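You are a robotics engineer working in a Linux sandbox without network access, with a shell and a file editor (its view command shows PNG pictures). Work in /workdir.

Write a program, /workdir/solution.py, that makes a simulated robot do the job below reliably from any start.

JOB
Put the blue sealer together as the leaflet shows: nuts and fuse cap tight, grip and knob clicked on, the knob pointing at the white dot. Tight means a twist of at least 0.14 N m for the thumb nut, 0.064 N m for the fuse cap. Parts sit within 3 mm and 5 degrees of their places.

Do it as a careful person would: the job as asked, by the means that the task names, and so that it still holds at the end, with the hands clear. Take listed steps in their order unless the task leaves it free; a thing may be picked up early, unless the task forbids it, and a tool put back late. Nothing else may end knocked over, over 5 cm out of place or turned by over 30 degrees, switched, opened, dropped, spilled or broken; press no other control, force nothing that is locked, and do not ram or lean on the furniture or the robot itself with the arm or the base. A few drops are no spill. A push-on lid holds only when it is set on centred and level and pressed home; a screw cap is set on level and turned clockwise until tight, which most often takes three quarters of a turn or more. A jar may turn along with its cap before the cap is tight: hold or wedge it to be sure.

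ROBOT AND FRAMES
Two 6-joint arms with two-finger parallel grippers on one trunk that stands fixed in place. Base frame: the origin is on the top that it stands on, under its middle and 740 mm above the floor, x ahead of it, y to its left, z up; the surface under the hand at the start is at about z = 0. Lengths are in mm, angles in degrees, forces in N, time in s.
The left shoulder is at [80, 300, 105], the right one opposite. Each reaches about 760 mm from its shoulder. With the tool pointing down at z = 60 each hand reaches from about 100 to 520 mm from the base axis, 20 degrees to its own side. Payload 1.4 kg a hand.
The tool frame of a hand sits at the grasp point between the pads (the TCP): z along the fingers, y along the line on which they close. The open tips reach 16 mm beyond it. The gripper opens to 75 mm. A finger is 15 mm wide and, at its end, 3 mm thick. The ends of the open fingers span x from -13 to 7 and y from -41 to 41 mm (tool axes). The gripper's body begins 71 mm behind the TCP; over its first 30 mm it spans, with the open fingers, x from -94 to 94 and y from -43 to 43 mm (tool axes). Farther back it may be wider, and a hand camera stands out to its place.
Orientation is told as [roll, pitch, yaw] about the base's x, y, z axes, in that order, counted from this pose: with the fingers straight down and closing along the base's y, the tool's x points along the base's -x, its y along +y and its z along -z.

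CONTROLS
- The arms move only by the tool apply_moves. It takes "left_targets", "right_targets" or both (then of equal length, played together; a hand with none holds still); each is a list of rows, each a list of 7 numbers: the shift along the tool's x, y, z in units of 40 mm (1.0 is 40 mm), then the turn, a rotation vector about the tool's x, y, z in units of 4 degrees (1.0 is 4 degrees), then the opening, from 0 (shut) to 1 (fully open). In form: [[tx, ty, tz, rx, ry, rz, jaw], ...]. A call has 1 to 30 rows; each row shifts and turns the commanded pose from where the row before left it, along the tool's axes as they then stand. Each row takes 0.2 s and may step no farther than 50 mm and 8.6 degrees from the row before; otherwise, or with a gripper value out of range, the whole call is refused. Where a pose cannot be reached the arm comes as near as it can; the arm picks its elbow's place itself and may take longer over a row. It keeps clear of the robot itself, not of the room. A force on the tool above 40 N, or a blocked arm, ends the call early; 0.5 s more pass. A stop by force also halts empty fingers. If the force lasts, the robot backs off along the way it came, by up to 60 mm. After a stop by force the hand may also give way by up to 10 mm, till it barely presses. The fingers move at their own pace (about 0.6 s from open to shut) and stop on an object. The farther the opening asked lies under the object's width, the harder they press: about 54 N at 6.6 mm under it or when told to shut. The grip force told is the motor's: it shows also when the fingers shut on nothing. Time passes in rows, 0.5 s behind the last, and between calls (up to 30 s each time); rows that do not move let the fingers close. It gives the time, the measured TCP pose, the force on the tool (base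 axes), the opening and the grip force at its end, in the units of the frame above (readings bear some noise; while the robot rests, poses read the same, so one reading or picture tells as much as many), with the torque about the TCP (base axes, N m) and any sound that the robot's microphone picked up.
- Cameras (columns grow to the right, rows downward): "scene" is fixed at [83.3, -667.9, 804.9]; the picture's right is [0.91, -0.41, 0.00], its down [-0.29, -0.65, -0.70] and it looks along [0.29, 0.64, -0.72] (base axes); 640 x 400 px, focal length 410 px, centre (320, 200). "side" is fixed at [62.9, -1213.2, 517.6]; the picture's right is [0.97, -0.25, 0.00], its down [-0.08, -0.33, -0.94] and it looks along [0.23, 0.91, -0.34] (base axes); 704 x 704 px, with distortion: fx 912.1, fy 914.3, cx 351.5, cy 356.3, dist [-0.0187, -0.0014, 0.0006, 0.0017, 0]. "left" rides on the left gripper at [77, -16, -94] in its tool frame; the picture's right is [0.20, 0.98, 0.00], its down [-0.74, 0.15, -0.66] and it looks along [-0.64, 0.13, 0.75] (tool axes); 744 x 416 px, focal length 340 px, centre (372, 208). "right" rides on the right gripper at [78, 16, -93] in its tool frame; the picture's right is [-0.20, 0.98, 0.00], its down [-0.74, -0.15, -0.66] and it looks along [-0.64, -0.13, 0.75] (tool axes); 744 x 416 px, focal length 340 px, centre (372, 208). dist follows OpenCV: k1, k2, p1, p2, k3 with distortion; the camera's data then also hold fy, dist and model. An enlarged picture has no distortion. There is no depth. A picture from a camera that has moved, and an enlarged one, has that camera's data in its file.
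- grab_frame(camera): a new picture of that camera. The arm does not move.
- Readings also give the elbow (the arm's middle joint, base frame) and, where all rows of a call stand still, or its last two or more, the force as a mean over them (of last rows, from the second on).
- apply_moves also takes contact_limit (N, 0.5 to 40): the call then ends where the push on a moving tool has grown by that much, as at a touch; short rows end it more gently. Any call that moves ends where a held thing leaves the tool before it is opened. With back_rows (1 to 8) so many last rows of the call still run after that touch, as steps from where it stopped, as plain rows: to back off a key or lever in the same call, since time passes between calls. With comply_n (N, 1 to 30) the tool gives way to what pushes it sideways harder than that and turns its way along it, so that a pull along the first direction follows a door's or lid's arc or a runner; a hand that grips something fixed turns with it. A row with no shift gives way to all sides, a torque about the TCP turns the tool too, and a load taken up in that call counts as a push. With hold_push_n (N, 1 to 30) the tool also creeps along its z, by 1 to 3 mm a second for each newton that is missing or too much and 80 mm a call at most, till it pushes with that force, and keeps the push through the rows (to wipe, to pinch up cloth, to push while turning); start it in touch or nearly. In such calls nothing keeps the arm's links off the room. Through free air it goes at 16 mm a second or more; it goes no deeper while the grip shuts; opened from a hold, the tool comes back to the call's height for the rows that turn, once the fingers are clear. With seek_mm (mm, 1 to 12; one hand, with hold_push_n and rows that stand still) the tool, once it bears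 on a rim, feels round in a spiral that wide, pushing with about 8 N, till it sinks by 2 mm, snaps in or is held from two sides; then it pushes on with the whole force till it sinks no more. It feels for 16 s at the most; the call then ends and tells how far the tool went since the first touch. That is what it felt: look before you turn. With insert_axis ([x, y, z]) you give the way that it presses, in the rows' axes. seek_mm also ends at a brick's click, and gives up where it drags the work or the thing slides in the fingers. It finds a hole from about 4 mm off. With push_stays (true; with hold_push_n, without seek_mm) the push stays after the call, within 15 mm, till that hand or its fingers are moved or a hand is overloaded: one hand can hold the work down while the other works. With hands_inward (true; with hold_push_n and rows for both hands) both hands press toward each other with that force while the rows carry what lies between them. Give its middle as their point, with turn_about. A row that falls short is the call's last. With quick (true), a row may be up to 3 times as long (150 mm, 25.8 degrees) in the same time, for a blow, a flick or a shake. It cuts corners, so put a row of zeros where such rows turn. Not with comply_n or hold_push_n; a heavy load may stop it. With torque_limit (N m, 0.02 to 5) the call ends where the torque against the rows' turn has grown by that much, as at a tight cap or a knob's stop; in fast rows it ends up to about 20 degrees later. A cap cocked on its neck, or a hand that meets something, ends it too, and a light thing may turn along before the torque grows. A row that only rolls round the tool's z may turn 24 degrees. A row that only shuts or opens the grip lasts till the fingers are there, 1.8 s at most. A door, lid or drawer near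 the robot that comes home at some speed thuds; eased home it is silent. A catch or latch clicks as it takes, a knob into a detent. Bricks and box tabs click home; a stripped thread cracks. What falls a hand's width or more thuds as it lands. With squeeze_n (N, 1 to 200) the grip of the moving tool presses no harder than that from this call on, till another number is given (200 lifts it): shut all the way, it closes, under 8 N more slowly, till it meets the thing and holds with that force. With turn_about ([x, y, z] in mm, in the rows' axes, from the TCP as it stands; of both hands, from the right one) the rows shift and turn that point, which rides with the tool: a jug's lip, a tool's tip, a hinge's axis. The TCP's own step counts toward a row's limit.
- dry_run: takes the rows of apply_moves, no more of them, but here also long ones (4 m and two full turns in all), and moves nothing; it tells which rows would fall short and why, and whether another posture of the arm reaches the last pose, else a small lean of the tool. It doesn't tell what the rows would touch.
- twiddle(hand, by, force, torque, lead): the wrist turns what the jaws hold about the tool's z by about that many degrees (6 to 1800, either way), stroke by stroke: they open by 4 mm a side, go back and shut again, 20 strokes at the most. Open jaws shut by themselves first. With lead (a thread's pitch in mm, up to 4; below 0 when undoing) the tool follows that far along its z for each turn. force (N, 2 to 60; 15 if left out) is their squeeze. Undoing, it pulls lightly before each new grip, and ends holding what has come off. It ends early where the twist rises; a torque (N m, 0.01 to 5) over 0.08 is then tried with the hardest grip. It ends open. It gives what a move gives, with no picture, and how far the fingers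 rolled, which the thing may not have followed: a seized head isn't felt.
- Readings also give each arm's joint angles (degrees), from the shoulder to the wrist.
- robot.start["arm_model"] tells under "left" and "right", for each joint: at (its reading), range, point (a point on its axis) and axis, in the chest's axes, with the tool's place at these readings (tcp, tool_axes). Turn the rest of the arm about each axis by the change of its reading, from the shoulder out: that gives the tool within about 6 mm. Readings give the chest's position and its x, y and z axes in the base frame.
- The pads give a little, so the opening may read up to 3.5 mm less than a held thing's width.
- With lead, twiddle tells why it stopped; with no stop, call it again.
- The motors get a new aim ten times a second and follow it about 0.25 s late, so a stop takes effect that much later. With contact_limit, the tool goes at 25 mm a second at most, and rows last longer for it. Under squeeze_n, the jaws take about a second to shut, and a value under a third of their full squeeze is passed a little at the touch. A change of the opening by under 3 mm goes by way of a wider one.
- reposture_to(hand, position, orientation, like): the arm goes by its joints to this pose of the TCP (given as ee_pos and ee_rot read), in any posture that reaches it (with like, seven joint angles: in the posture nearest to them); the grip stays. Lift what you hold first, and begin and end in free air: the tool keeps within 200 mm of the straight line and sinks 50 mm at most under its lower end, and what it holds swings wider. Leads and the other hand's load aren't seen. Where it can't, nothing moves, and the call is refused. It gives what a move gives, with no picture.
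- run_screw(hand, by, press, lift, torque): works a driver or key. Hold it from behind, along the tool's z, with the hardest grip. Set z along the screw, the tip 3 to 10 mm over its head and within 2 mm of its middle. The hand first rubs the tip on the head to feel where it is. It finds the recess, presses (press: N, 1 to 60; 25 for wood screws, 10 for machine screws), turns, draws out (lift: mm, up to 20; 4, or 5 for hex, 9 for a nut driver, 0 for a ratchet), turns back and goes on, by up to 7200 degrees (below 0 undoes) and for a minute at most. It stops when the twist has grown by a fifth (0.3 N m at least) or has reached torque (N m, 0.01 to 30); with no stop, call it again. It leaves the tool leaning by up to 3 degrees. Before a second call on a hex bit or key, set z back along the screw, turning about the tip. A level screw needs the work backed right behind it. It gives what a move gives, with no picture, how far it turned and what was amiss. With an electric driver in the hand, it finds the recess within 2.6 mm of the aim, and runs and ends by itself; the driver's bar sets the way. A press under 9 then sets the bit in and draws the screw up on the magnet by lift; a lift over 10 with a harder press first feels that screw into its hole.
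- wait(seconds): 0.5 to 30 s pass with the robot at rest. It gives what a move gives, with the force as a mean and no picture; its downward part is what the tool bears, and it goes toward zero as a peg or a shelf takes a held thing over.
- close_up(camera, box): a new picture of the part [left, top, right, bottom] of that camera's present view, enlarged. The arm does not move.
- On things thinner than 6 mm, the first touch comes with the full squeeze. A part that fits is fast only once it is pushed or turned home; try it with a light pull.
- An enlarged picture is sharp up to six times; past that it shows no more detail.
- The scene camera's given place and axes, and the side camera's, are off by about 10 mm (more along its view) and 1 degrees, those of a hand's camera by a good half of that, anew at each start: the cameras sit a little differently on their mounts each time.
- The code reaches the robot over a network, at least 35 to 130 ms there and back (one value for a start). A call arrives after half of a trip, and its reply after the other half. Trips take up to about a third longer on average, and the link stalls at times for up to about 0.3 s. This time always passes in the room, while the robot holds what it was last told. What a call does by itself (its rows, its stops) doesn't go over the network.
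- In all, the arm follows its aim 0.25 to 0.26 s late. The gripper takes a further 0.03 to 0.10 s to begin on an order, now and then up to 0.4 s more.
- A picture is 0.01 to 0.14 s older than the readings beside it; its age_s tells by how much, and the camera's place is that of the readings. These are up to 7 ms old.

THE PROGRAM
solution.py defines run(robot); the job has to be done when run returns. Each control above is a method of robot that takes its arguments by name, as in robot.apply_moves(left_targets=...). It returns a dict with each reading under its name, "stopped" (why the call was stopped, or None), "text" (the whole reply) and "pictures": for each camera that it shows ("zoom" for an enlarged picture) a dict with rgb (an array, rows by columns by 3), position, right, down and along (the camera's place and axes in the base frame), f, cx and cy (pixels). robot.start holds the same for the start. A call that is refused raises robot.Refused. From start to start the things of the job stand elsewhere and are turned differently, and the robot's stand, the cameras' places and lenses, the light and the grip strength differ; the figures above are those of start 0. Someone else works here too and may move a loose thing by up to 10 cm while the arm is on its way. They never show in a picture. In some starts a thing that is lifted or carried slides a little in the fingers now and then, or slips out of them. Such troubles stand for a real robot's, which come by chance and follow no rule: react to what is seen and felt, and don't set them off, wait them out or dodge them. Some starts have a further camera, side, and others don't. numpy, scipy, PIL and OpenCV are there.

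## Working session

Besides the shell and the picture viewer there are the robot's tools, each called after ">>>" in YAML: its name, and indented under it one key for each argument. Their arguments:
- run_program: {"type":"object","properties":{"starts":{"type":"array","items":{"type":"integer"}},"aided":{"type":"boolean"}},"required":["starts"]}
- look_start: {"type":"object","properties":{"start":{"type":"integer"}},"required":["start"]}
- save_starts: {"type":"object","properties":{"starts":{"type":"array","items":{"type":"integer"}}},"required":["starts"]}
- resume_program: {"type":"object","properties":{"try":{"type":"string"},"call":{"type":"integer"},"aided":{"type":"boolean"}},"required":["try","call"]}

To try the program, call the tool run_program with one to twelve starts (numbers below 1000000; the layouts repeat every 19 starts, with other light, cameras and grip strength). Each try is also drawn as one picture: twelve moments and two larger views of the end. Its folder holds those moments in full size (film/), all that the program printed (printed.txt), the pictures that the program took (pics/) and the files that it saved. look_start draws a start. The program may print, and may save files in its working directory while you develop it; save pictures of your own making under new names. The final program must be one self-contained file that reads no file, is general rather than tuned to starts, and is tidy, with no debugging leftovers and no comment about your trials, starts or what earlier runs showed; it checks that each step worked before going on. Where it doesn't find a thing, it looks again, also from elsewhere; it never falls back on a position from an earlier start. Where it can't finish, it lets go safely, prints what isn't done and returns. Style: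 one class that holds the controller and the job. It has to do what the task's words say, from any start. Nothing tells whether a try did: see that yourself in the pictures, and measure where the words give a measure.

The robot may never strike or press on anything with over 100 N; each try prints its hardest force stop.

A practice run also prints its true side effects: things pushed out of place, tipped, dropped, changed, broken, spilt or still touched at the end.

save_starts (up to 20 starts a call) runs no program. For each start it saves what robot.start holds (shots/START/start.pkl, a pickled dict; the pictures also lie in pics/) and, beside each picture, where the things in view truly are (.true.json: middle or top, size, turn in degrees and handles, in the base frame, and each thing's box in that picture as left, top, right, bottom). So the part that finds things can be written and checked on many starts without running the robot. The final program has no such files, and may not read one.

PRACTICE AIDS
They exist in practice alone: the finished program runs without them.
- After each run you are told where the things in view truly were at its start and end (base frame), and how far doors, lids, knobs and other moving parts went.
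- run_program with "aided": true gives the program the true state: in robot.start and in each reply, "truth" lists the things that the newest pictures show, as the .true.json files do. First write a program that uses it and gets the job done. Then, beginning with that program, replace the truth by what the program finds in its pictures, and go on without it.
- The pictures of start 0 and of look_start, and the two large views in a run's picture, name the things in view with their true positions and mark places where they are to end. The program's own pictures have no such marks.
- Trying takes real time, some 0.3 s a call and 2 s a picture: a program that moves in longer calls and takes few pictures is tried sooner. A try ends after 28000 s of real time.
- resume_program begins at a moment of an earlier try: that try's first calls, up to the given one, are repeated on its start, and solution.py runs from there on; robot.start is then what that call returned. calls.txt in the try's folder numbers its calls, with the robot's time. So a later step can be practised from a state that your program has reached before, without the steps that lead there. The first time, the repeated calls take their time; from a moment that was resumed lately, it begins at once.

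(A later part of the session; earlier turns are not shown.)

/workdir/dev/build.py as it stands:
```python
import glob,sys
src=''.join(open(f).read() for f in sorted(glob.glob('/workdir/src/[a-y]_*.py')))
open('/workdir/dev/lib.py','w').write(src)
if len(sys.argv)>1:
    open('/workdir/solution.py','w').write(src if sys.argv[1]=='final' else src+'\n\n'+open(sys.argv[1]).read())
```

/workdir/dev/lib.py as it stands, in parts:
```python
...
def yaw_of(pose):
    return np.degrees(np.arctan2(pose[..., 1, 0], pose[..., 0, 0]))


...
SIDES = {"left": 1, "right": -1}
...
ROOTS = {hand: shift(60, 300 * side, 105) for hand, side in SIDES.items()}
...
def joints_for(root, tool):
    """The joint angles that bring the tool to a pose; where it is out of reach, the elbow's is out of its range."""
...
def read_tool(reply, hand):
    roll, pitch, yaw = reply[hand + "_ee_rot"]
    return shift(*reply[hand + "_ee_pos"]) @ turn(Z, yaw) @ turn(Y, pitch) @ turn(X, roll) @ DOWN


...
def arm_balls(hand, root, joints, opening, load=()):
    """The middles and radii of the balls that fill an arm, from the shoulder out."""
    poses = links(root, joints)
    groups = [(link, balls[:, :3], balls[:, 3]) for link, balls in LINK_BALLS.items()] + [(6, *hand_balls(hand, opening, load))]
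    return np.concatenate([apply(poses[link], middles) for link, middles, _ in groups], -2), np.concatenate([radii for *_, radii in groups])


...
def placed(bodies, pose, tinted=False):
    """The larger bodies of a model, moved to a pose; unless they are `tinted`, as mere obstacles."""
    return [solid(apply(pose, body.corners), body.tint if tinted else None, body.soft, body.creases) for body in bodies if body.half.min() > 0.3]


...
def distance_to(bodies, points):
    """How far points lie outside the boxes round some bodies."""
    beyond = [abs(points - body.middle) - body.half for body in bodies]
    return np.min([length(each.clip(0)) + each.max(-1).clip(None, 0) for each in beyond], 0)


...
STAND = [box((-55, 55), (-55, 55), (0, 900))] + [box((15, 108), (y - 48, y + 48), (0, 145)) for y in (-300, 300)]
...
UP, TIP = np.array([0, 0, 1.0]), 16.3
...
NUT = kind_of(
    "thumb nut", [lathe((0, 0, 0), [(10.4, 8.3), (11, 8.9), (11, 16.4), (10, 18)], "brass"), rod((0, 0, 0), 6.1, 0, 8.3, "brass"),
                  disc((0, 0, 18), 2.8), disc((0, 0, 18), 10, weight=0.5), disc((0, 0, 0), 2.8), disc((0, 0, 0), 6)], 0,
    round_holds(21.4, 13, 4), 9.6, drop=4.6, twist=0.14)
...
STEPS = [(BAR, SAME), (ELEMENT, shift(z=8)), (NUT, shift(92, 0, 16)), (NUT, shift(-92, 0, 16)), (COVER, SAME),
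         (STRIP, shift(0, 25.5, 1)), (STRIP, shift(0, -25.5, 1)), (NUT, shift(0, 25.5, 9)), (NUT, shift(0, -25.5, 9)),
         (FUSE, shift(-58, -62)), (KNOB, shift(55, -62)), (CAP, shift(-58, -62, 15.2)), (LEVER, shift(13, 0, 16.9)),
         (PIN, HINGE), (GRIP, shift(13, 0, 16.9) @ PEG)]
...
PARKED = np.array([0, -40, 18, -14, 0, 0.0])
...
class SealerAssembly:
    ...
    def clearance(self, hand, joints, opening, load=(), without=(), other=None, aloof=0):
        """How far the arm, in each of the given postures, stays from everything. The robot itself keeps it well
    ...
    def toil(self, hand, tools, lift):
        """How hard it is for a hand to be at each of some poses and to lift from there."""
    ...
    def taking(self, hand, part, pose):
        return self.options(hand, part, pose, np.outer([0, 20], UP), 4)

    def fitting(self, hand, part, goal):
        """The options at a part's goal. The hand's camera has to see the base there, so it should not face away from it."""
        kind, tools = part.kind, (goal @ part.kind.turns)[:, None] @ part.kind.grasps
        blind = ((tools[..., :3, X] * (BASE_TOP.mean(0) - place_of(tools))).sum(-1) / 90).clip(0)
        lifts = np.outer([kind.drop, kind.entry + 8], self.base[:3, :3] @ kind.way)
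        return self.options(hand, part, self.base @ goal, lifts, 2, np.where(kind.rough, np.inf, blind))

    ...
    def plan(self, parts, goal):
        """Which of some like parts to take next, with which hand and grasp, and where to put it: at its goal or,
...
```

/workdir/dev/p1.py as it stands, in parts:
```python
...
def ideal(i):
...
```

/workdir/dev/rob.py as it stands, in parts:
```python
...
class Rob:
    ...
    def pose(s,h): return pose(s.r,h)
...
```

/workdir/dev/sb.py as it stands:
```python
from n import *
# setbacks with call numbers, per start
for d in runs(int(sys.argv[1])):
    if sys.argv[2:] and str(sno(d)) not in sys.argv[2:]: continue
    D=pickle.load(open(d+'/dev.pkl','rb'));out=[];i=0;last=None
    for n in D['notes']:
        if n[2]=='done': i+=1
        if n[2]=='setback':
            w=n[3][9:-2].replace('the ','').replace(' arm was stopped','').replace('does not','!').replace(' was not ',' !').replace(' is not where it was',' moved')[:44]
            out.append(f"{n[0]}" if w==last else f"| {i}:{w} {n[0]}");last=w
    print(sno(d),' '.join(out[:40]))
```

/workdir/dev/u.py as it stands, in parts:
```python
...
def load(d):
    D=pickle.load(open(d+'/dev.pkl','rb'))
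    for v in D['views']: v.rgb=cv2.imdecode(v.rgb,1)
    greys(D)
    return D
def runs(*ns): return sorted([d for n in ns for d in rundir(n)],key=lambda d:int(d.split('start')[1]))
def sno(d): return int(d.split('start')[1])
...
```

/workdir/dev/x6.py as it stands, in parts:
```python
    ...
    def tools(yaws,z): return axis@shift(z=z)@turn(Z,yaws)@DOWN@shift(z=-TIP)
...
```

```bash
cd /workdir; cat src/c_models.py; cat src/a_geometry.py
```

```text
# ---------------------------------------------------------------- models

def hand_bodies(opening):
    """The fingers and the gripper's body in the tool's frame."""
    tip = [(3.8, 0, 16.3), (-4.7, 0, 16.3), (5.55, 2.75, 15), (-4.7, 2.75, 15)]
    knee = [(8.4, 0.1, -11.9), (5.9, 7.35, -11.9), (-27.3, 0.1, -11.9), (-27.3, 6.35, -11.9)]
    root = [(6.95, 3.25, -50.9), (6.95, 22.6, -50.9), (-62.7, 3.25, -50.9), (-62.7, 12, -50.9)]
    slide = [(x, y, z) for x, wide in ((9, 24), (-95, 12)) for y in (1.5, wide) for z in (-53, -72)]
    bodies = [box((-95, 24), (-46, 46), (-90, -67))]
    for side in (1, -1):
        for corners, tint in ((tip + knee, "black"), (knee + root, "black"), (slide, None)):
            bodies.append(solid(np.add(corners, (0, opening / 2, 0)) * (1, side, 1), tint))
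    return bodies


def base_bodies():
    """The sealer's base. Origin: on its top, midway between the terminals; x to the hinge, y to the back."""
    bodies = [box((-125, 165), (-40, 39.9), (-47.5, 0), "blue", 4.3), box((-85, 85.9), (-88, -30), (-47.5, 0), "blue", 4.3),
              box((-73, 73), (-9.6, 9.6), (0, 4)), rod((-58, -62, 0), 7.95, 0, 16, "unblue", 0.3),
              disc((-58, -62, 16), 3.75), rod((55, -62, 0), 2.95, 0, 11.5, "any", 1),
              disc((55, -82, 0), 2.5, "white"), disc((5, -72, 0.3), 4, "red")]
    for side in (-1, 1):
        cheek = [(145 + 12 * np.cos(a), y * side, 27.7 + 12 * np.sin(a)) for a in np.linspace(0, np.pi, 19) for y in (15, 23)]
        bodies += [rod((92 * side, 0, 0), 7.9, 0, 8, "white", 0.4), rod((92 * side, 0, 0), 2.4, 8, 24.4, "brass", 0.7),
                   rod((0, 25.5 * side, 0), 2.4, 0, 18.6, "any", 0.7),
                   rod((52 * side, 25.5, 0), 2.4, 0, 6.2, "any", 1), rod((52 * side, -25.5, 0), 2.4, 0, 6.2, "any", 1),
                   box((145 + 12 * side, 145 + 15.5 * side), (-15, 15), (0, 27)),
                   solid(cheek + [(x, y * side, 0) for x in (133, 157) for y in (15, 23)], "any", creases=True),
                   disc((145, 15 * side, 27.7), 3.5, axis=Y), disc((145, 23 * side, 27.7), 3.5, axis=Y)]
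    return bodies


BASE, BASE_HEIGHT = base_bodies(), 50
BASE_TOP = grid([-125, -60, 20, 90, 160], [-85, -40, 0, 40], [0])
LINK_BODIES = {1: [box((-38, 38), (-38, 38), (-20, 300))], 2: [box((-35, 280), (-38, 38), (-35, 98))],
               3: [box((-35, 105), (-38, 38), (-110, 0))], 6: [box((-98, 0), (-50, 50), (-205, -67)), box((0, 104), (-42, 42), (-135, -78))]}
STAND = [box((-55, 55), (-55, 55), (0, 900))] + [box((15, 108), (y - 48, y + 48), (0, 145)) for y in (-300, 300)]

LEAFLET = [box((0, 1), (-210, 210), (6, 307), "white"), box((2, 160), (-150, 150), (0, 305))]
LEANING = turn(Y, 30)
NEXT_PLACE = [box((0, 200), (-500, 0), (0, 320))]
BOARD = [box((-100, 100), (-55, 55), (0, 8), "tan", 0.7), rod((-60, -30, 0), 8.7, 8, 20, "any", 0.4, creases=True),
         box((39.5, 60), (-23, 8), (8, 20), "any", creases=True), box((46, 54), (-45.5, -34), (8, 13.4), "any")] + [
    box((x - 4.8, x + 4.8), (20.5, 50), (8, 19.1), "any", creases=True) for x in (-55.3, 55.3)]
UP, TIP = np.array([0, 0, 1.0]), 16.3
PINCH = shift(z=TIP - 4)
UPSIDE_DOWN, ON_SIDE, TOPPLED = turn(X, 180), turn(X, 90), turn(Y, 90)


def along(z, *xs):
    return [(x, 0, z) for x in sorted({*xs, *np.negative(xs)})]


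def extent(bodies, pose=SAME):
    """The lowest and the highest corner of the box round a model."""
    corners = np.vstack([apply(pose, body.corners) + way * body.soft for body in bodies for way in (-1, 1)])
    return corners.min(0), corners.max(0)


def grasps_of(bodies, period, long, width, depth, pinches, lying=SAME):
    """The tool's poses for pinching a part across a `width` at one of the `pinches`, from above as it is `lying`, with
    the fingertips `depth` beyond. Also: those poses once the pads have squared the part up, and how awkward they are."""
    low, high = extent(bodies, lying)
    yaws = [0] if period < 360 and lying is SAME else [0, 180] if long or lying is TOPPLED else np.arange(0, 360, 15 if period else 360)
    at, yaw, skew, tilt, lean = grid(range(len(pinches)), yaws, spaced(15 * long, 15), np.arange(-50, 60 - 20 * long, 10), spaced(20, 10)).T
    points = apply(lying, pinches)[at.astype(int)]
    tips, sideways = points[:, Z] - low[Z] - depth * np.cos(np.radians(tilt)), abs(np.sin(np.radians(lean)))
    lowest = (points[:, Z] - low[Z] - depth).clip(1.2, 3.3)
    rise = (np.maximum(lowest, 1.2 + (width / 2 + 5.5) * sideways) + 4.7 * abs(np.sin(np.radians(tilt))) - tips).clip(0)
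    overlap = (high - low)[Z] - tips - rise - width / 2 * sideways
    keep = overlap > 1
    at = inverse(lying) @ shift(*(points + np.outer(rise, UP)).T)
    poses, squared = (at @ turn(Z, yaw + k * skew) @ turn(Y, tilt) @ turn(X, k * lean) @ DOWN @ shift(z=depth - TIP) for k in (1, 0))
    rough = (lean != 0) | (skew != 0) | (lying is not SAME)
    awkward = abs(points[:, X]) * long / 60 + abs(lean) / 8 + abs(skew) / 10 + (4 - overlap).clip(0) + 6 * (depth < 0)
    return [x[keep] for x in (poses, squared, np.full(len(keep), width), rough, awkward)]


def kind_of(name, bodies, period, holds, entry, drop=0.0, rests=None, way=UP, play=2.2, squeeze=200, twist=0.0, clicks=False, pushes=0):
    """A kind of part. It stands on its origin and looks the same after a turn by `period`. It is taken by one of
    its `holds` (see grasps_of), the first of which serves to fit it, and may lie as they or its `rests` say.
    It comes to its place against `way`, can first touch `entry` short of it, is let go `drop` short of it
    and is taken to be there when it is seen less than `play` from it and has clicked or had its `pushes`."""
    low, high = extent(bodies)
    radius, long = (high - low)[1:].max() / 2, bool(high[X] - low[X] > 50)
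    inset = np.eye(3)[X if long else Z] * ((high - low) / 2 - radius).clip(0)
    grasps, squared, widths, rough, awkward = map(np.concatenate, zip(*(grasps_of(bodies, period, long, *hold) for hold in holds)))
    rests = [shift(z=-extent(bodies, rest)[0][Z]) @ rest for rest in rests or [SAME] + [hold[3] for hold in holds[1:]]]
    return SimpleNamespace(
        name=name, bodies=bodies, period=period, width=holds[0][0], entry=entry, drop=drop, rests=rests, way=way, play=play,
        squeeze=squeeze, twist=twist, clicks=clicks, pushes=pushes, long=long, low=low, high=high, middle=(low + high) / 2,
        ends=grid([low[X], high[X]] if long else [0], [0], [0]), turns=turn(Z, np.arange(0, 360, max(period, 15))),
        balls=beads((low + high) / 2 - inset, (low + high) / 2 + inset, radius, int((high - low)[X if long else Z] / radius)),
        grasps=grasps, squared=squared, widths=widths, rough=rough, awkward=awkward)


def round_holds(width, z, depth):
    return [(width, depth, [(0, 0, z)], lying) for lying in (SAME, UPSIDE_DOWN, TOPPLED)]


def lever_bodies():
    lug = [(132 + 11 * np.cos(a), y, 11 - 11 * np.sin(a)) for a in np.linspace(0, np.pi, 19) for y in (-14, 14)]
    return [box((-143, 140.5), (-14, 14), (21, 36), "blue", 3), box((-78, 52), (-6, 6), (3.5, 21), "any", weight=0.5),
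            box((-78, 52), (-6, 6), (0, 3.5), "red"), solid([*lug, *grid((121, 143), (-14, 14), [22])], "any", creases=True),
            rod((-121.5, 0, 0), 3.8, 36, 46, "unblue", 1, weight=4), *(disc((132, y, 11), 3.5, axis=Y, weight=3) for y in (-14, 14))]


STATIONS = (0, 15, 30, 45, 57)
BAR = kind_of("insulating bar", [box((-70, 70), (-7, 7), (0, 14), "red", 0.7)], 180, [(14, 4, along(10, *STATIONS))], 4)
ELEMENT = kind_of(
    "heating element", [box((-84, 84), (-2, 2), (6.6, 7.3), "any", weight=0.3)] + [
        body for x in (-92, 92) for body in (rod((x, 0, 0), 7.9, 0, 8, "red", 0.4), disc((x, 0, 8), 3.2), disc((x, 0, 0), 3.2))], 180,
    [(4, 5, along(7, 0, 18, 36)), (15.8, 3, along(4, 92), UPSIDE_DOWN), (8, 4, along(4, 92), ON_SIDE)], 16.4, drop=7, play=4)
NUT = kind_of(
    "thumb nut", [lathe((0, 0, 0), [(10.4, 8.3), (11, 8.9), (11, 16.4), (10, 18)], "brass"), rod((0, 0, 0), 6.1, 0, 8.3, "brass"),
                  disc((0, 0, 18), 2.8), disc((0, 0, 18), 10, weight=0.5), disc((0, 0, 0), 2.8), disc((0, 0, 0), 6)], 0,
    round_holds(21.4, 13, 4), 9.6, drop=4.6, twist=0.14)
COVER = kind_of(
    "strip cover", [box((-68, 68), (-12.3, 12.3), (0, 17), "tan", 0.1, creases=True), box((-68, 68), (-20.5, 20.5), (0, 1), "tan")], 180,
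    [(24.6, 5, along(10, *STATIONS)), (41, 5, along(1, *STATIONS), UPSIDE_DOWN), (17, 6, np.add(along(8.5, *STATIONS), (0, 9, 0)), ON_SIDE)],
    18.6, rests=[SAME, UPSIDE_DOWN, turn(X, 117)])
STRIP = kind_of(
    "clamp strip", [box((-65, 65), (-10, 10), (0, 8), "grey", 0.3, creases=True)] + [
        disc((x, 0, z), 2.9, weight=3) for x in (-52, 0, 52) for z in (0, 8)], 180,
    [(20, 3, along(6.5, *STATIONS)), (8, 5, along(4, *STATIONS), ON_SIDE)], 17.6, drop=13.6)
FUSE = kind_of("fuse", [rod((0, 0, 0), 2.9, 0.1, 31.9, "grey"), *(disc((0, 0, z), 2.95, weight=2.5) for z in (0, 5.9, 26.1, 32))], 0,
               [(6, 4, [(0, 0, 24)]), (6, 3, [(0, 0, 6)], TOPPLED)], 16, play=5, squeeze=12)
KNOB = kind_of(
    "timer knob", [lathe((0, 0, 0), [(12.9, 2), (12.75, 16), (12.4, 16.5)], "grey", weight=0.4), disc((0, 0, 16.5), 12.6),
                   rod((0, 0, 0), 14.15, 0, 1.9, "any", weight=0.4), disc((0, 0, 0), 3),
                   box((-1.15, 1.15), (-12, -0.1), (16.5, 16.9), "red", weight=3)], 360,
    round_holds(26, 10.5, 4.5), 11.5, drop=2, clicks=True, pushes=4)
CAP = kind_of("fuse cap", [lathe((0, 0, 0), [(9.6, 0.2), (9.7, 18.5), (9.1, 21.6)], "black"), disc((0, 0, 21.6), 9, weight=0.5),
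                           disc((0, 0, 0.2), 4.2, weight=0.5)], 0, round_holds(19.4, 14, 5), 17, drop=2.5, twist=0.064)
LEVER = kind_of("pressure arm", lever_bodies(), 360, [(28, 6, along(29, 0, 20, 40, 60)), (28, 6, along(26, 0, 20, 40, 60), UPSIDE_DOWN)] + [
    (36, 8, along(18, 0, 20, 40), turn(X, roll)) for roll in (90, -90)], 22, rests=[SAME, turn(Y, 2.2) @ UPSIDE_DOWN, ON_SIDE, turn(X, -90)])
PIN = kind_of(
    "hinge pin", [lathe((0, 0, 0), [(8.4, -15), (8.9, -14.5), (8.9, -0.5), (8.4, 0)], "black", axis=X),
                  lathe((0, 0, 0), [(3, 0), (3, 47), (1.5, 49)], "any", axis=X, weight=0.7)], 360,
    [(17.8, 5, [(-8.5, 0, 0)]), (15, -3.6, [(-7.5, 0, 0)], turn(Z, 90)), (17.8, 5, [(-7.5, 0, 0)], turn(Y, -90))], 49, drop=1,
    rests=[turn(Y, 7), turn(Y, -90)], way=np.array([0, -1.0, 0]), play=4, pushes=1)
PIN.turns = turn(X, spaced(45, 15))
GRIP = kind_of("palm grip", [lathe((0, 0, 0), [(19.2, 13.4), (19.6, 15), (19.6, 20.7), (16.9, 23.5), (8, 25.2), (1, 26)], "black"),
                             rod((0, 0, 0), 15.4, 0, 13.4, "black"), disc((0, 0, 0), 4, weight=0.5)], 0,
               round_holds(39.2, 17, 8), 10, drop=2, play=3, clicks=True, pushes=4)
PEG, HINGE = shift(-121.5, 0, 36), shift(145, -23, 27.7) @ turn(Z, 90)

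# The leaflet's steps: each part with its place on the base.
STEPS = [(BAR, SAME), (ELEMENT, shift(z=8)), (NUT, shift(92, 0, 16)), (NUT, shift(-92, 0, 16)), (COVER, SAME),
         (STRIP, shift(0, 25.5, 1)), (STRIP, shift(0, -25.5, 1)), (NUT, shift(0, 25.5, 9)), (NUT, shift(0, -25.5, 9)),
         (FUSE, shift(-58, -62)), (KNOB, shift(55, -62)), (CAP, shift(-58, -62, 15.2)), (LEVER, shift(13, 0, 16.9)),
         (PIN, HINGE), (GRIP, shift(13, 0, 16.9) @ PEG)]


def pointed(view, pose):
    """The knob's pose, turned so that its pointer lies where a picture shows red."""
    poses = pose @ turn(Z, np.arange(0, 360, 4))
    colours = sample(view.rgb, project(view, apply(poses, grid([0], np.arange(-9, -3), [16.8]))))
    pose = poses[cv2.GaussianBlur((np.log(colours + 8) @ TINTS["red"]).mean(1), (1, 5), 0).argmax()]
    pointer, score = fit([view], KNOB.bodies[-1:], pose, (1.5, 1.5, 0.1, 0.1, 0.1, 12), 5)
    return pose @ turn(Z, yaw_of(inverse(pose) @ pointer) * (score > 0.4))


def jostled(views, kind, pose, blur, shifts, turns):
    """The best of the poses that come from shifting a part and turning it about its middle, and its score."""
    pivot = shift(*apply(pose, kind.middle)[0])
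    motions = nudge(np.c_[np.repeat(shifts, len(turns), 0), np.tile(turns, (len(shifts), 1))])
    return search(views, kind.bodies, pose, step_between(pose, pivot @ motions @ inverse(pivot) @ pose), max(blur, 1))


def centred(kind, pose, middle):
    return shift(*middle - apply(pose, kind.middle)[0]) @ pose


def identify(views, kind, guess):
    """How a part lies that may have come to rest in any way, from a picture from above and one from aside.
    Gives its pose and how well they show it."""
    middle, eye = apply(guess, kind.middle)[0], place_of(views[0].camera)
    pixel, found = views[0].focal / length(eye - middle), []
    for rest in kind.rests:
        yaws = yaw_of(guess) + np.array([0, 180]) if kind.long else np.arange(0, 360, 360 if abs(rest[Z, Z]) > 0.9 else 15)
        shifts = grid(spaced(14, 2), spaced(14, 2), spaced(20, 20)) @ np.array([(1, 0, 0), (0, 1, 0), unit(eye - middle)])
        coarse = [jostled(views[:1], kind, centred(kind, turn(Z, yaw) @ rest, middle), 1.2 * pixel, shifts, np.outer(spaced(6 * kind.long, 1.5), UP))
                  for yaw in yaws]
        for pose, _ in sorted(coarse, key=lambda result: -result[1])[:2]:
            sight, across = unit(eye - apply(pose, kind.middle)[0]), unit(np.cross(UP, pose[:3, X if kind.long else Z] + 1e-3))
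            pose = jostled(views, kind, pose, 1.5 * pixel, np.outer(spaced(40, 2), sight), np.outer(spaced(36 * kind.long, 2), across))[0]
            for size in (2, 1):
                pose = jostled(views, kind, pose, 0.7 * size * pixel, grid(*[spaced(size, size)] * 3), np.zeros((1, 3)))[0]
                pose = fit(views, kind.bodies, pose, (4, 4, 4, 8, 8, 8), max(4, size * pixel))[0]
            pose = pointed(views[0], pose) if kind is KNOB and pose[Z, Z] > 0.9 else pose
            fits = [fit([view], kind.bodies, pose, (1.5, 1.5, 1.5, 1, 1, 1), max(4, pixel))[0] for view in views]
            found.append((fits[0], np.mean([likeness(view, kind.bodies, seen) for view, seen in zip(views, fits)])))
    pose, score = max(found, key=lambda result: result[1])
    return settled(kind, pose, eye), score


def settled(kind, pose, eye):
    """The pose, moved along the line of sight and laid flat if that is nearly how it would rest on the table."""
    middle, rest = apply(pose, kind.middle)[0], max(kind.rests, key=lambda rest: rest[Z, :3] @ pose[Z, :3])
    if not kind.long and abs(pose[Z, Z]) < 0.7:
        pose, rest = pose @ turn(Z, np.degrees(np.arctan2(-pose[Z, Y], -pose[Z, X]))), kind.rests[-1]
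    flat = turn(Z, yaw_of(pose @ inverse(rest))) @ rest
    height = apply(flat, kind.middle)[0, Z]
    if abs(middle[Z] - height) > 8 or length(step_between(flat, pose)[3 + kind.long:]) > (5 if kind.long else 25):
        return pose
    return centred(kind, flat, middle + (eye - middle) * (height - middle[Z]) / (eye - middle)[Z])


def between_pads(in_hand, grasp):
    """How a part can sit between flat pads: as a grasp says, but for a shift along them and a turn about their axis."""
    x, _, z, _, tilt, _ = step_between(PINCH, in_hand @ grasp @ PINCH)
    return PINCH @ shift(x, 0, z) @ turn(Y, tilt) @ inverse(grasp @ PINCH)
"""Puts the blue sealer together with two arms.

Every thing is modelled as a few convex bodies whose edges are fitted to the hand cameras' pictures.
The fingers calibrate the cameras' mounts and the sealer's base calibrates the arms. Each part is then
found, picked, measured in the hand, set in its place and checked, in the order of the leaflet.
Lengths are in mm and angles in degrees; a pose is a 4 x 4 matrix.
"""
from contextlib import suppress
from dataclasses import dataclass
from types import SimpleNamespace

import cv2
import numpy as np
from scipy import fft
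from scipy.linalg import block_diag
from scipy.optimize import least_squares
from scipy.spatial import ConvexHull
from scipy.spatial.distance import cdist
from scipy.spatial.transform import Rotation

# ---------------------------------------------------------------- geometry

X, Y, Z = range(3)
SAME = np.eye(4)
DOWN = np.diag([-1.0, 1, -1, 1])


def shift(x=0.0, y=0.0, z=0.0):
    offset = np.stack(np.broadcast_arrays(x, y, z), -1)
    pose = np.tile(SAME, offset.shape[:-1] + (1, 1))
    pose[..., :3, 3] = offset
    return pose


def turn(axis, degrees):
    angle = np.radians(degrees)
    pose = np.tile(SAME, angle.shape + (1, 1))
    a, b = (axis + 1) % 3, (axis + 2) % 3
    pose[..., a, a] = pose[..., b, b] = np.cos(angle)
    pose[..., a, b], pose[..., b, a] = -np.sin(angle), np.sin(angle)
    return pose


def nudge(step):
    """The motion given by a shift and a rotation vector."""
    step = np.asarray(step, float)
    pose = shift(*step.T[:3])
    pose[..., :3, :3] = Rotation.from_rotvec(step[..., 3:], degrees=True).as_matrix()
    return pose


def step_between(one, other):
    """The shift and rotation vector, in the axes of one pose, that lead to the other."""
    pose = inverse(one) @ other
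    return np.concatenate([pose[..., :3, 3], Rotation.from_matrix(pose[..., :3, :3]).as_rotvec(degrees=True)], -1)


def inverse(pose):
    return np.linalg.inv(pose)


def apply(pose, points):
    return np.asarray(points, float) @ np.swapaxes(pose[..., :3, :3], -1, -2) + pose[..., None, :3, 3]


def place_of(pose):
    return pose[..., :3, 3]


def yaw_of(pose):
    return np.degrees(np.arctan2(pose[..., 1, 0], pose[..., 0, 0]))


def levelled(pose, z):
    return shift(*pose[:2, 3], z) @ turn(Z, yaw_of(pose))


def length(vector):
    return np.linalg.norm(vector, axis=-1)


def unit(vector):
    return vector / np.maximum(length(vector), 1e-9)[..., None]


def grid(*values):
    """All combinations of the given values, one to a row."""
    return np.stack(np.meshgrid(*values, indexing="ij"), -1).reshape(-1, len(values)).astype(float)


# ---------------------------------------------------------------- the arms

SIDES = {"left": 1, "right": -1}
OTHER = {"left": "right", "right": "left"}
ROOTS = {hand: shift(60, 300 * side, 105) for hand, side in SIDES.items()}
LOWEST = np.array([-148, -88, -68, -178, -88, -118.0])
HIGHEST = np.array([148, 118, 85, -2, 88, 118.0])
LINKS = ((Y, (20, 0, 0)), (Y, (0, 0, 264)), (Y, (245, 0, 60)), (X, (0, 0, -74)), (Z, (0, 0, 0)))
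FLANGE = shift(-44, 0, -166.3) @ DOWN


def links(root, joints):
    """The poses of an arm's links, from the shoulder to the tool."""
    poses = [root @ turn(Z, joints[..., 0])]
    for i, (axis, offset) in enumerate(LINKS, 1):
        poses.append(poses[-1] @ shift(*offset) @ turn(axis, joints[..., i]))
    return poses + [poses[-1] @ FLANGE]


def tool_at(root, joints):
    return links(root, joints)[-1]


def joints_for(root, tool):
    """The joint angles that bring the tool to a pose; where it is out of reach, the elbow's is out of its range."""
    wrist = inverse(root) @ tool @ inverse(FLANGE)
    x, y, z = np.moveaxis(place_of(wrist), -1, 0)
    swing = np.degrees(np.arctan2(y, x))
    axes = turn(Z, -swing) @ wrist
    pitch = np.arctan2(axes[..., 0, 2], axes[..., 2, 2])
    out, up = np.hypot(x, y) - 20 + 74 * np.sin(pitch), z + 74 * np.cos(pitch)
    span, upper, fore = np.hypot(out, up), 264, np.hypot(245, 60)
    shoulder = np.arctan2(out, up) - np.arccos(np.clip((upper ** 2 + span ** 2 - fore ** 2) / (2 * upper * span), -1, 1))
    elbow = np.arccos(np.clip((span ** 2 - upper ** 2 - fore ** 2) / (2 * upper * fore), -1, 1)) - np.arctan2(245, 60)
    lean, roll = -np.arcsin(np.clip(axes[..., 1, 2], -1, 1)), np.arctan2(axes[..., 1, 0], axes[..., 1, 1])
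    return np.degrees(np.stack([np.radians(swing), shoulder, elbow, pitch - shoulder - elbow, lean, roll], -1))


def read_tool(reply, hand):
    roll, pitch, yaw = reply[hand + "_ee_rot"]
    return shift(*reply[hand + "_ee_pos"]) @ turn(Z, yaw) @ turn(Y, pitch) @ turn(X, roll) @ DOWN


def read_camera(picture):
    camera = shift(*picture["position"])
    camera[:3, :3] = Rotation.from_matrix(np.transpose([picture[axis] for axis in ("right", "down", "along")])).as_matrix()
    return camera


def beads(start, end, radius, count):
    return np.c_[np.linspace(start, end, count), np.full(count, radius)]


# Balls (x, y, z, radius) that fill the links, by the link's number, the left hand, and a finger, from its pad outward.
LINK_BALLS = {1: beads((0, 0, 40), (0, 0, 264), 42, 6), 2: beads((0, 0, 60), (245, 0, 60), 40, 7), 3: beads((50, 0, -74), (72, 0, -74), 42, 2)}
HAND_BALLS = np.r_[beads((-44, 0, -170), (-44, 0, -105), 35, 3), beads((-10, 0, -120), (55, 0, -103), 12, 4), [(80, -16, -100, 22)],
                   beads((6, -32, -76), (6, 32, -76), 15, 4), beads((-82, -32, -82), (-82, 32, -82), 19, 4)]
FINGER_BALLS = np.r_[beads((4, 1.4, 15), (-4, 1.4, 15), 1.4, 4), beads((4.5, 2, 9), (-8, 2, 9), 2, 4),
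                     beads((4.5, 2.6, 1), (-14, 2.6, 1), 2.6, 4), beads((4, 3.6, -10), (-22, 3.6, -10), 3.6, 4),
                     beads((2, 6, -24), (-32, 5, -24), 6, 4), beads((0, 10, -42), (-48, 7, -42), 9, 4),
                     beads((-2, 12, -60), (-88, 6, -62), 12, 5)]


def hand_balls(hand, opening, load=()):
    """The middles, in the tool's frame, and the radii of the balls that fill a hand and what it holds."""
    groups = [HAND_BALLS * [1, SIDES[hand], 1, 1], FINGER_BALLS, FINGER_BALLS * [1, -1, 1, 1], np.reshape(load, (-1, 4))]
    travel = np.outer(np.repeat([0, 0.5, -0.5, 0], [len(group) for group in groups]), (0, 1, 0))
    return np.vstack(groups)[:, :3] + np.multiply.outer(opening, travel), np.vstack(groups)[:, 3]


def arm_balls(hand, root, joints, opening, load=()):
    """The middles and radii of the balls that fill an arm, from the shoulder out."""
    poses = links(root, joints)
    groups = [(link, balls[:, :3], balls[:, 3]) for link, balls in LINK_BALLS.items()] + [(6, *hand_balls(hand, opening, load))]
    return np.concatenate([apply(poses[link], middles) for link, middles, _ in groups], -2), np.concatenate([radii for *_, radii in groups])


def apart(middles, radii, others, sizes):
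    """How far each of some sets of balls stays from other balls, less a margin that grows with their size."""
    both = radii[:, None] + sizes
    both += (0.35 * both).clip(None, 25)
    return np.array([(cdist(balls, others) - both).min() for balls in middles])
```

```bash
cd /workdir/dev; export OMP_NUM_THREADS=1; python build.py >/dev/null; (python p1.py 4 0 1 6 & python p1.py 11 15 7 8; wait)
```

```text
11 26 bar:l0/2 element:l10/2 nut:l10/1 S33/0 nut:l10/1 S31/10 cover:l20/4 strip:l10/4 strip:r30/11 l0/3 nut:l0/1 S31/0 nut:l10/1 S33/0 fuse:l10/2 knob:l0/1 cap:l0/1 S33/0 arm:l0/1 pin:l3/7 l13/4 grip:l10/2
15 28 bar:l0/2 element:l0/1 nut:l10/1 S31/10 nut:l10/1 S33/0 cover:l10/3 strip:l10/4 strip:r20/10r l0/3 nut:l0/1 S31/0 nut:l0/1 S33/0 fuse:l0/1 knob:l10/1 cap:l0/2 S33/0 arm:l10/2 pin:l36/8(4.1) grip:l10/1
7 43 bar:l10/4 element:l10/2 nut:r10/1 S31/15 nut:l20/2 S31/0 cover:l10/8r l10/2 strip:r10/6 strip:r10/5 nut:l30/4 S21/20 nut:r20/2 S31/5 fuse:l0/1 knob:r10/1 cap:r20/2 S33/0 arm:r0/4 l20/2 pin:l27/10 l13/4 grip:l20/3
8 25 bar:l0/2 element:l0/2 nut:l10/1 S31/0 nut:l10/1 S33/0 cover:l14/8r l0/1 strip:l0/4 strip:r20/8 l0/3 nut:l10/1 S31/0 nut:l0/2 S33/0 fuse:l10/2 knob:l20/4 cap:l10/1 S33/0 arm:l0/1 pin:l13/4 grip:l10/1
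4 51 bar:l0/3 element:l10/2 nut:r10/1 S31/15 nut:l0/1 S33/0 cover:l10/2 strip:r20/6 strip:r10/4 nut:r20/3 S31/5 nut:FAILS31/0 fuse:l0/1 knob:r0/1 cap:l10/2 S33/0 arm:l10/2 pin:r21/13(4.6)r r13/4 grip:r0/3 l10/1
0 54 bar:l0/2 element:l0/2 nut:r10/1 S31/10 nut:l20/2 S33/0 cover:l10/2 strip:r10/4 strip:r20/10 l0/3 nut:r10/2 S31/10 nut:r10/1 S33/0 fuse:l0/1 knob:r0/1 cap:r10/2 S33/0 arm:r20/8r l10/1 pin:l13/4 grip:r0/3 l10/1
1 33 bar:l0/2 element:l10/2 nut:l10/1 S27/10 nut:l10/1 S33/0 cover:l10/2 strip:l10/5 strip:r30/13(4.1)r l10/3 nut:l10/1 S31/10 nut:l10/1 S33/0 fuse:l10/2 knob:r20/2 cap:l0/1 S33/0 arm:l10/1 pin:l27/6(3.6) grip:l20/3
6 36 bar:l20/6 element:l10/3 nut:r10/1 S23/10 nut:l10/1 S29/10 cover:l10/2 strip:r10/6 strip:r20/10r l10/3 nut:l20/2 S18/15 nut:r10/2 S31/15 fuse:l10/1 knob:r0/1 cap:r20/2 S33/0 arm:l20/3 pin:l3/6 r13/4 grip:l20/3
```

```bash
cd /workdir/dev; export OMP_NUM_THREADS=1; cat > p3.py <<'E'
from p1 import *
s=ideal(4)
for n,(kind,goal) in enumerate(STEPS):
    ps=[p for p in s.parts if p.kind is kind]
    if n==8:
        for p in ps:
            print(p.pose[:3,3], s.base[:3,3], yaw_of(s.base), s.limits)
            for h in SIDES:
                print(h, s.taking(h,p,p.pose)[0].min(), s.fitting(h,p,goal)[0].min())
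                k=p.kind; tools=(p.pose@k.turns)[:,None]@k.grasps
                t=s.toil(h,tools,20*UP); print(np.isfinite(t).sum(), t.min())
                if np.isfinite(t).any():
                    ok=np.isfinite(t); j=joints_for(s.roots[h],tools[ok]); c=s.clearance(h,j,k.width+8,(),[p],PARKED); print(c.max(), j[c.argmax()])
        break
    for _ in range(3):
        p=s.plan(ps,goal)
        if p.final: break
        p.part.pose=p.end
    s.parts.remove(p.part);s.sealer=s.sealer+placed(kind.bodies,goal)
E
python p3.py; cat n.py | head -60; ls /workdir; ls /workdir/tries 2>/dev/null | tail
```

```text
[110.   -59.     0.02] [402.38  60.78  50.  ] -83.0 [[-200.   -600.      0.  ]
 [ 700.    438.54  800.  ]]
left inf 0.45512695131878367
803 0.0013030911175682318
-1.1767642146308575 [-69.24  38.71  -8.76 -11.14 -12.15  94.45]
right inf 0.9649765023384769
996 0.0005858286180226612
-1.683082489986809 [ 49.85   3.33  44.24 -41.58  52.6   81.51]
from u import *
np.set_printoptions(precision=1)
def notes(D,a=0,b=1e9,skip=()):
    arr=[]
    for n in D['notes']:
        if not a<=n[0]<=b or n[2] in skip or n[2] in KINDS: continue
        if n[2]=='arrive':
            if n[3]==0: arr.append('|')
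            arr.append(f'{n[4]:.1f}');continue
        if arr: print('   arr',' '.join(arr));arr=[]
        if n[2]=='misses': print('    miss',np.round(n[3:5],1),n[5]);continue
        if n[2]=='table' and n[3] is None: continue
        print(n[0],round(n[1]),*[(round(float(x),2) if isinstance(x,float) else [round(float(y),2) for y in x] if isinstance(x,list) else x) for x in n[2:] if not(isinstance(x,np.ndarray) and x.ndim>1 or isinstance(x,list) and isinstance(x[0],int) or x is None)])
KINDS={k.name:k for k,_ in STEPS}
def pic(D,n,scale=1,which=(1,3)):
    V={v.n:v for v in D['views']};poses=[x for x in n[4:] if isinstance(x,np.ndarray) and x.ndim==2]
    if n[2]=='before': return [overlay(V[n[6]],[(KINDS[n[3]].bodies,poses[0])],scale)]
    return [overlay(V[k],[(BASE,poses[1]),(KINDS[n[3]].bodies,poses[0])],scale) for j,k in enumerate(n[6]) if j in which]
def span(D,name,k=0):
    ends=[0]+[n[0] for n in D['notes'] if n[2]=='done'];names=[n[3] for n in D['notes'] if n[2]=='done']
    i=[j for j,x in enumerate(names) if name in x][k];return ends[i]+1,ends[i+1]
def get(r,i): return load(f'/tmp/fake{i}') if r==0 else load([d for d in runs(r) if sno(d)==i][0])
def show(D,ns,name='s',scale=1,cols=2,which=(1,3)):
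    sheet([im for n in D['notes'] if n[2] in('load','inspect','before') and n[0] in ns for im in pic(D,n,1,which)],cols,name,scale)

def calls(D,a,b,off=0):
    for i,(name,k,r) in enumerate(D['log'],1+off):
        if a<=i<=b and name=='apply_moves':
            h='left' if 'left_targets' in k else 'right'
            print(i,h[0],len(k[h+'_targets']),r['time'],r[h+'_ee_pos'],r[h+'_ee_rot'],r[h+'_wrist_force'],r[h+'_grip_width'],r[h+'_grasp_force'],r.get('heard') or '',(r['stopped'] or '')[:70],[x for x in r if 'reach' in x] or '')
if __name__=='__main__':
    D=get(int(sys.argv[1]),int(sys.argv[2]));A=sys.argv[3:]
    a,b=(0,1e9) if not A else map(int,A[:2]) if A[0].isdigit() else span(D,A[0],int((A+[0])[1]));notes(D,a,b,('base',))
__pycache__
dev
pics
runs
shots
solution.py
src
start0
truth_tab.py
```

```bash
cd /workdir/dev; export OMP_NUM_THREADS=1; cat > p3.py <<'E'
from p1 import *
s=ideal(4)
for p in s.parts: print(p.kind.name, p.pose[:3,3].round())
p=[p for p in s.parts if p.kind is NUT and abs(p.pose[0,3]-110)<1][0]
for h in SIDES:
    k=p.kind; tools=(p.pose@k.turns)[:,None]@k.grasps
    t=s.toil(h,tools,20*UP); ok=np.isfinite(t); j=joints_for(s.roots[h],tools[ok])
    m,r=arm_balls(h,s.roots[h],j,k.width+8,())
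    d=(distance_to(STAND[:1],m[:,15:])-r[15:]).min(1); c=s.clearance(h,j,k.width+8,(),s.parts,PARKED)
    print(h,np.sort(d)[-5:],np.sort(c)[-5:])
    i=c.argmax(); print(j[i],d[i], (distance_to(STAND[:1],m[i,15:])-r[15:]).round())
E
python p3.py; grep -n "trunk\|STAND" src_022/d_job.py; python sb.py 22 23 | head -40
```

```text
insulating bar [136. 138.   0.]
heating element [391. 318.  14.]
thumb nut [110. -59.   0.]
thumb nut [ 206. -153.    0.]
strip cover [509. 348.   0.]
clamp strip [ 451. -338.    0.]
clamp strip [ 598. -246.    0.]
thumb nut [ 409. -194.    0.]
thumb nut [ 489. -242.    0.]
fuse [328. 381.   7.]
timer knob [ 305. -321.    0.]
fuse cap [ 247. -172.   -0.]
pressure arm [227.  24.   0.]
hinge pin [100. 106.   9.]
palm grip [ 214. -302.    0.]
left [47.16 49.12 49.12 50.88 50.96] [0.09 1.05 1.05 1.37 1.37]
[-61.24  45.75  -8.79 -14.35 -33.92  53.26] 46.65573890546962 [171. 150. 129. 136. 116.  95.  75.  47.  98.  93.  92.  93. 163. 160. 160. 160.  49.  51.  53.  55.  52.  55.  58.  62.  57.  61.  66.  71.  63.  70.  76.  83.  71.
  80.  89.  97.  81.  94. 106. 118.  91. 108. 125. 142. 159.  52.  54.  56.  58.  55.  58.  61.  64.  60.  64.  69.  73.  66.  72.  79.  85.  74.  83.  91.  99.  85.
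  97. 108. 120.  95. 111. 127. 144. 160.]
right [50.35 50.35 50.45 51.2  51.44] [0.18 0.35 1.09 1.37 1.37]
[ 46.07  20.32  33.45 -32.31  34.6  -55.31] 47.88938545620985 [170. 149. 128. 135. 115.  95.  75.  48.  99.  93.  91.  93. 164. 160. 158. 160.  53.  55.  57.  59.  56.  59.  62.  66.  61.  65.  70.  74.  67.  74.  80.  86.  76.
  84.  92. 100.  86.  98. 109. 121.  97. 112. 128. 144. 160.  48.  50.  52.  54.  51.  54.  57.  60.  55.  60.  65.  70.  62.  69.  75.  82.  70.  79.  88.  96.  81.
  93. 105. 117.  91. 108. 124. 141. 157.]
102:        return [(STAND, SAME)] + self.fixtures + loose + bench
116:        away from its trunk and shoulders, and it is to stay `aloof` from the other arm."""
121:        gaps = np.minimum(gaps, (distance_to(STAND, middles[:, upper_arm:body]) - radii[upper_arm:body]).min(1) - 26)
23 | 0:insulating bar ! sit right 155 | 11:fuse cap moved 961 | 13:hinge pin !caught 1126 1149 1172 | 13:left: stopped in row 8 (left hand): arm was  1183 | 13:hinge pin !caught 1209 1231 | 13:left: stopped in row 5 (left hand): arm was  1236 | 13:hinge pin !caught 1254 | 13:left: stopped in row 13 (left hand): arm was 1267 | 13:hinge pin !caught 1283 | 13:right: out of reach 1329 | 13:hinge pin could not be taken in a way that s 1407
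```

```bash
cd /workdir/dev; export OMP_NUM_THREADS=1; cat > p4.py <<'E'
from n import *
import glob
for r in (22,21,20):
  for d in runs(r):
    try: D=load(d)
    except Exception: continue
    for i,(name,k,rep) in enumerate(D['log'],1):
        if name!='apply_moves' or 'left_ee_pos' not in rep: continue
        h='left' if 'left_targets' in k else 'right'
        j=joints_for(ROOTS[h],read_tool(rep,h))
        m,rad=arm_balls(h,ROOTS[h],j[None],rep[h+'_grip_width'],())
        dd=(distance_to(STAND[:1],m[0])-rad)
        if dd[15:].min()<50:
            print(r,sno(d),i,h[0],np.round(rep[h+'_ee_pos']),'ball',15+dd[15:].argmin(),round(dd[15:].min(),1),'fing',round(dd[31:].min(),1),'arm',round(dd[6:15].min(),1),[ (x,rep[x]) for x in rep if 'reach' in x or 'clear' in x or 'itself' in x],(rep['stopped'] or '')[:50])
E
python p4.py | cut -c1-220 | head -90
```

```text
22 19 80 r [195. -70. 174.] ball 22 44.1 fing 101.7 arm 145.0 [] 
22 19 157 r [178. -82. 134.] ball 22 47.2 fing 93.7 arm 136.9 [] 
22 19 173 l [207.  32. 172.] ball 22 39.2 fing 91.2 arm 100.9 [] 
22 19 311 r [203.  66. 136.] ball 22 42.4 fing 85.6 arm 49.7 [] 
22 19 1035 l [107.  86.  94.] ball 85 20.0 fing 20.0 arm 23.6 [] 
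22 19 1037 l [110.  88.  79.] ball 85 19.3 fing 19.3 arm 24.5 [] 
22 19 1038 l [111.  88.  66.] ball 85 20.2 fing 20.2 arm 25.6 [] 
22 19 1039 l [109.  92.  66.] ball 85 18.6 fing 18.6 arm 22.6 [] 
22 19 1040 l [107.  92.  44.] ball 85 17.2 fing 17.2 arm 21.3 [] 
22 19 1041 l [108.  91.  44.] ball 27 21.7 fing 24.5 arm 21.8 [] 
22 19 1042 l [107.  95.  57.] ball 27 21.2 fing 25.2 arm 21.7 [] 
22 19 1043 l [107.  99.  81.] ball 27 21.5 fing 26.6 arm 22.4 [] 
22 19 1061 r [ 193. -115.  215.] ball 22 37.7 fing 100.5 arm 91.3 [] 
22 19 1240 r [243.  86. 187.] ball 22 43.5 fing 140.2 arm 50.2 [] 
22 20 440 l [138. -53.  28.] ball 22 48.1 fing 63.6 arm 63.3 [] 
22 20 441 l [138. -52.  28.] ball 22 47.3 fing 63.6 arm 63.8 [] 
22 20 442 l [136. -51.  22.] ball 22 45.3 fing 61.5 arm 62.4 [] 
22 20 443 l [136. -50.  16.] ball 22 44.8 fing 61.5 arm 62.6 [] 
22 20 444 l [139. -49.  37.] ball 22 45.7 fing 65.1 arm 65.5 [] 
22 20 445 l [138. -50.  27.] ball 22 45.9 fing 63.4 arm 64.0 [] 
22 20 446 l [137. -51.  20.] ball 22 46.4 fing 62.5 arm 62.8 [] 
22 20 447 l [137. -52.  20.] ball 22 46.3 fing 66.8 arm 62.8 [] 
22 20 448 l [137. -50.  33.] ball 22 46.2 fing 66.9 arm 63.7 [] 
22 20 449 l [137. -49.  56.] ball 22 46.0 fing 66.8 arm 63.4 [] 
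22 20 501 r [158. -46.  22.] ball 27 49.7 fing 63.4 arm 47.3 [] 
22 20 502 r [159. -49.  35.] ball 27 49.8 fing 64.7 arm 48.6 [] 
22 20 503 r [159. -54.  62.] ball 27 47.6 fing 64.4 arm 49.5 [] 
22 21 53 l [143. 113.  67.] ball 88 41.0 fing 41.0 arm 107.3 [] 
22 21 55 l [138.  98.  46.] ball 27 36.3 fing 41.1 arm 97.1 [] 
22 21 56 l [137.  93.  37.] ball 27 32.6 fing 39.3 arm 92.7 [] 
22 21 57 l [134.  86.  27.] ball 27 28.0 fing 36.3 arm 88.0 [] 
22 21 58 l [135.  86.  23.] ball 27 27.8 fing 36.7 arm 87.8 [] 
22 21 59 l [141.  99.  47.] ball 27 40.2 fing 44.6 arm 102.2 [] 
22 21 60 l [138.  94.  38.] ball 27 33.8 fing 39.7 arm 94.3 [] 
22 21 61 l [136.  88.  27.] ball 27 30.0 fing 37.9 arm 90.6 [] 
22 21 62 l [136.  88.  26.] ball 27 29.8 fing 44.8 arm 90.1 [] 
22 21 63 l [136.  91.  41.] ball 27 31.8 fing 45.9 arm 92.2 [] 
22 21 64 l [139.  95.  65.] ball 27 35.2 fing 48.0 arm 95.6 [] 
22 21 66 r [254.  50. 184.] ball 22 48.3 fing 135.6 arm 48.6 [] 
22 21 519 r [240.  61. 165.] ball 22 45.4 fing 143.2 arm 87.1 [] 
22 21 1590 r [150.  61.  57.] ball 22 24.5 fing 59.1 arm 34.2 [] 
22 21 1591 r [148.  61.  29.] ball 22 22.6 fing 57.4 arm 31.6 [] 
22 21 1592 r [148.  64.  27.] ball 22 23.3 fing 55.7 arm 31.3 [] 
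22 21 1593 r [146.  51.  37.] ball 22 22.2 fing 50.9 arm 33.8 [] 
22 21 1594 r [144.  39.  62.] ball 22 20.4 fing 47.3 arm 32.3 [] 
22 22 1178 l [115.  81.  68.] ball 22 15.1 fing 33.5 arm 80.6 [] 
22 22 1180 l [110.  85.  56.] ball 22 16.5 fing 34.5 arm 78.8 [] 
22 22 1181 l [108.  88.  45.] ball 22 17.6 fing 33.3 arm 77.8 [] 
22 22 1182 l [102.  93.  46.] ball 22 23.0 fing 29.2 arm 74.5 [] 
22 22 1183 l [96. 96. 25.] ball 76 26.0 fing 26.0 arm 71.6 [] 
22 22 1184 l [97. 95. 19.] ball 22 25.3 fing 26.1 arm 72.3 [] 
22 22 1185 l [105.  91.  56.] ball 22 21.6 fing 31.4 arm 77.5 [] 
22 22 1186 l [102.  92.  47.] ball 22 22.3 fing 28.8 arm 74.6 [] 
22 22 1187 l [95. 96. 26.] ball 22 25.6 fing 25.7 arm 71.9 [] 
22 22 1188 l [95. 96. 26.] ball 22 25.1 fing 30.6 arm 71.7 [] 
22 22 1189 l [95. 96. 41.] ball 22 24.9 fing 31.0 arm 72.4 [] 
22 22 1190 l [96. 96. 66.] ball 22 25.1 fing 31.6 arm 72.4 [] 
22 23 42 r [ 108. -106.  190.] ball 31 43.9 fing 43.9 arm 175.1 [] 
22 23 747 l [134. -33.  63.] ball 22 46.9 fing 48.9 arm 82.8 [] 
22 23 749 l [128. -40.  44.] ball 22 43.5 fing 52.4 arm 75.8 [] 
22 23 750 l [128. -42.  34.] ball 22 43.6 fing 51.4 arm 73.8 [] 
22 23 751 l [125. -40.  34.] ball 22 39.9 fing 48.8 arm 73.6 [] 
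22 23 752 l [121. -43.  22.] ball 22 37.6 fing 45.0 arm 70.2 [] 
22 23 753 l [121. -43.  14.] ball 22 37.3 fing 45.3 arm 70.4 [] 
22 23 754 l [126. -37.  42.] ball 22 40.0 fing 49.9 arm 75.1 [] 
22 23 755 l [124. -41.  34.] ball 22 39.3 fing 48.1 arm 72.6 [] 
22 23 756 l [122. -43.  21.] ball 22 38.7 fing 45.8 arm 70.6 [] 
22 23 757 l [121. -43.  21.] ball 22 38.2 fing 50.3 arm 70.2 [] 
22 23 758 l [121. -41.  34.] ball 22 37.5 fing 49.8 arm 70.8 [] 
22 23 759 l [120. -39.  56.] ball 22 36.4 fing 48.6 arm 70.9 [] 
22 23 1118 l [112. 116.  46.] ball 23 48.8 fing 58.8 arm 94.2 [] 
22 23 1119 l [110. 115.  36.] ball 23 46.3 fing 56.3 arm 91.9 [] 
22 23 1120 l [111. 118.  39.] ball 23 49.4 fing 59.2 arm 95.1 [] 
22 23 1121 l [110. 117.  30.] ball 23 48.5 fing 58.2 arm 94.2 [] 
22 23 1122 l [107. 117.  27.] ball 23 47.7 fing 56.9 arm 94.7 [] 
22 23 1123 l [109. 119.  56.] ball 23 48.7 fing 58.3 arm 94.4 [] 
22 23 1124 l [108. 117.  45.] ball 23 47.1 fing 56.7 arm 93.1 [] 
22 23 1125 l [107. 116.  35.] ball 23 45.3 fing 55.0 arm 91.3 [] 
22 23 1126 l [107. 116.  35.] ball 23 45.3 fing 66.8 arm 91.1 [] 
22 23 1127 l [107. 116.  35.] ball 23 45.3 fing 62.7 arm 91.3 [] 
22 23 1128 l [108. 119.  48.] ball 23 48.5 fing 65.8 arm 94.4 [] 
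22 23 1141 l [111. 114.  47.] ball 22 47.3 fing 59.4 arm 98.6 [] 
22 23 1142 l [110. 114.  37.] ball 22 47.6 fing 58.8 arm 97.7 [] 
22 23 1144 l [107. 115.  31.] ball 23 48.9 fing 57.5 arm 97.4 [] 
22 23 1145 l [102. 116.  29.] ball 23 47.5 fing 55.2 arm 98.2 [] 
22 23 1147 l [108. 116.  46.] ball 23 49.2 fing 58.1 arm 97.0 [] 
22 23 1148 l [106. 116.  37.] ball 23 47.2 fing 56.0 arm 95.4 [] 
22 23 1149 l [106. 116.  37.] ball 23 47.1 fing 67.5 arm 95.4 [] 
22 23 1150 l [105. 116.  36.] ball 23 46.9 fing 63.2 arm 95.4 [] 
22 23 1164 l [105. 114.  48.] ball 23 45.3 fing 54.2 arm 92.8 [] Traceback (most recent call last):
  File "/workdir/dev/p4.py", line 14, in <module>
    print(r,sno(d),i,h[0],np.round(rep[h+'_ee_pos']),'ball',15+dd[15:].argmin(),round(dd[15:].min(),1),'fing',round(dd[31:].min(),1),'arm',round(dd[6:15].min(),1),[ (x,rep[x]) for x in rep if 'reach' in x or 'clear' in x or 'itself' in x],(rep['stopped'] or '')[:50])
    ~~~~~^^^^^^^^^^^^^^^^^^^^^^^^^^^^^^^^^^^^^^^^^^^^^^^^^^^^^^^^^^^^^^^^^^^^^^^^^^^^^^^^^^^^^^^^^^^^^^^^^^^^^^^^^^^^^^^^^^^^^^^^^^^^^^^^^^^^^^^^^^^^^^^^^^^^^^^^^^^^^^^^^^^^^^^^^^^^^^^^^^^^^^^^^^^^^^^^^^^^^^^^^^^^^^^^^^^^^^^^^^^^^^^^^^^^^^^^^^^^^^^^^^^^^^^^^^^^^^^^^^
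BrokenPipeError: [Errno 32] Broken pipe
```

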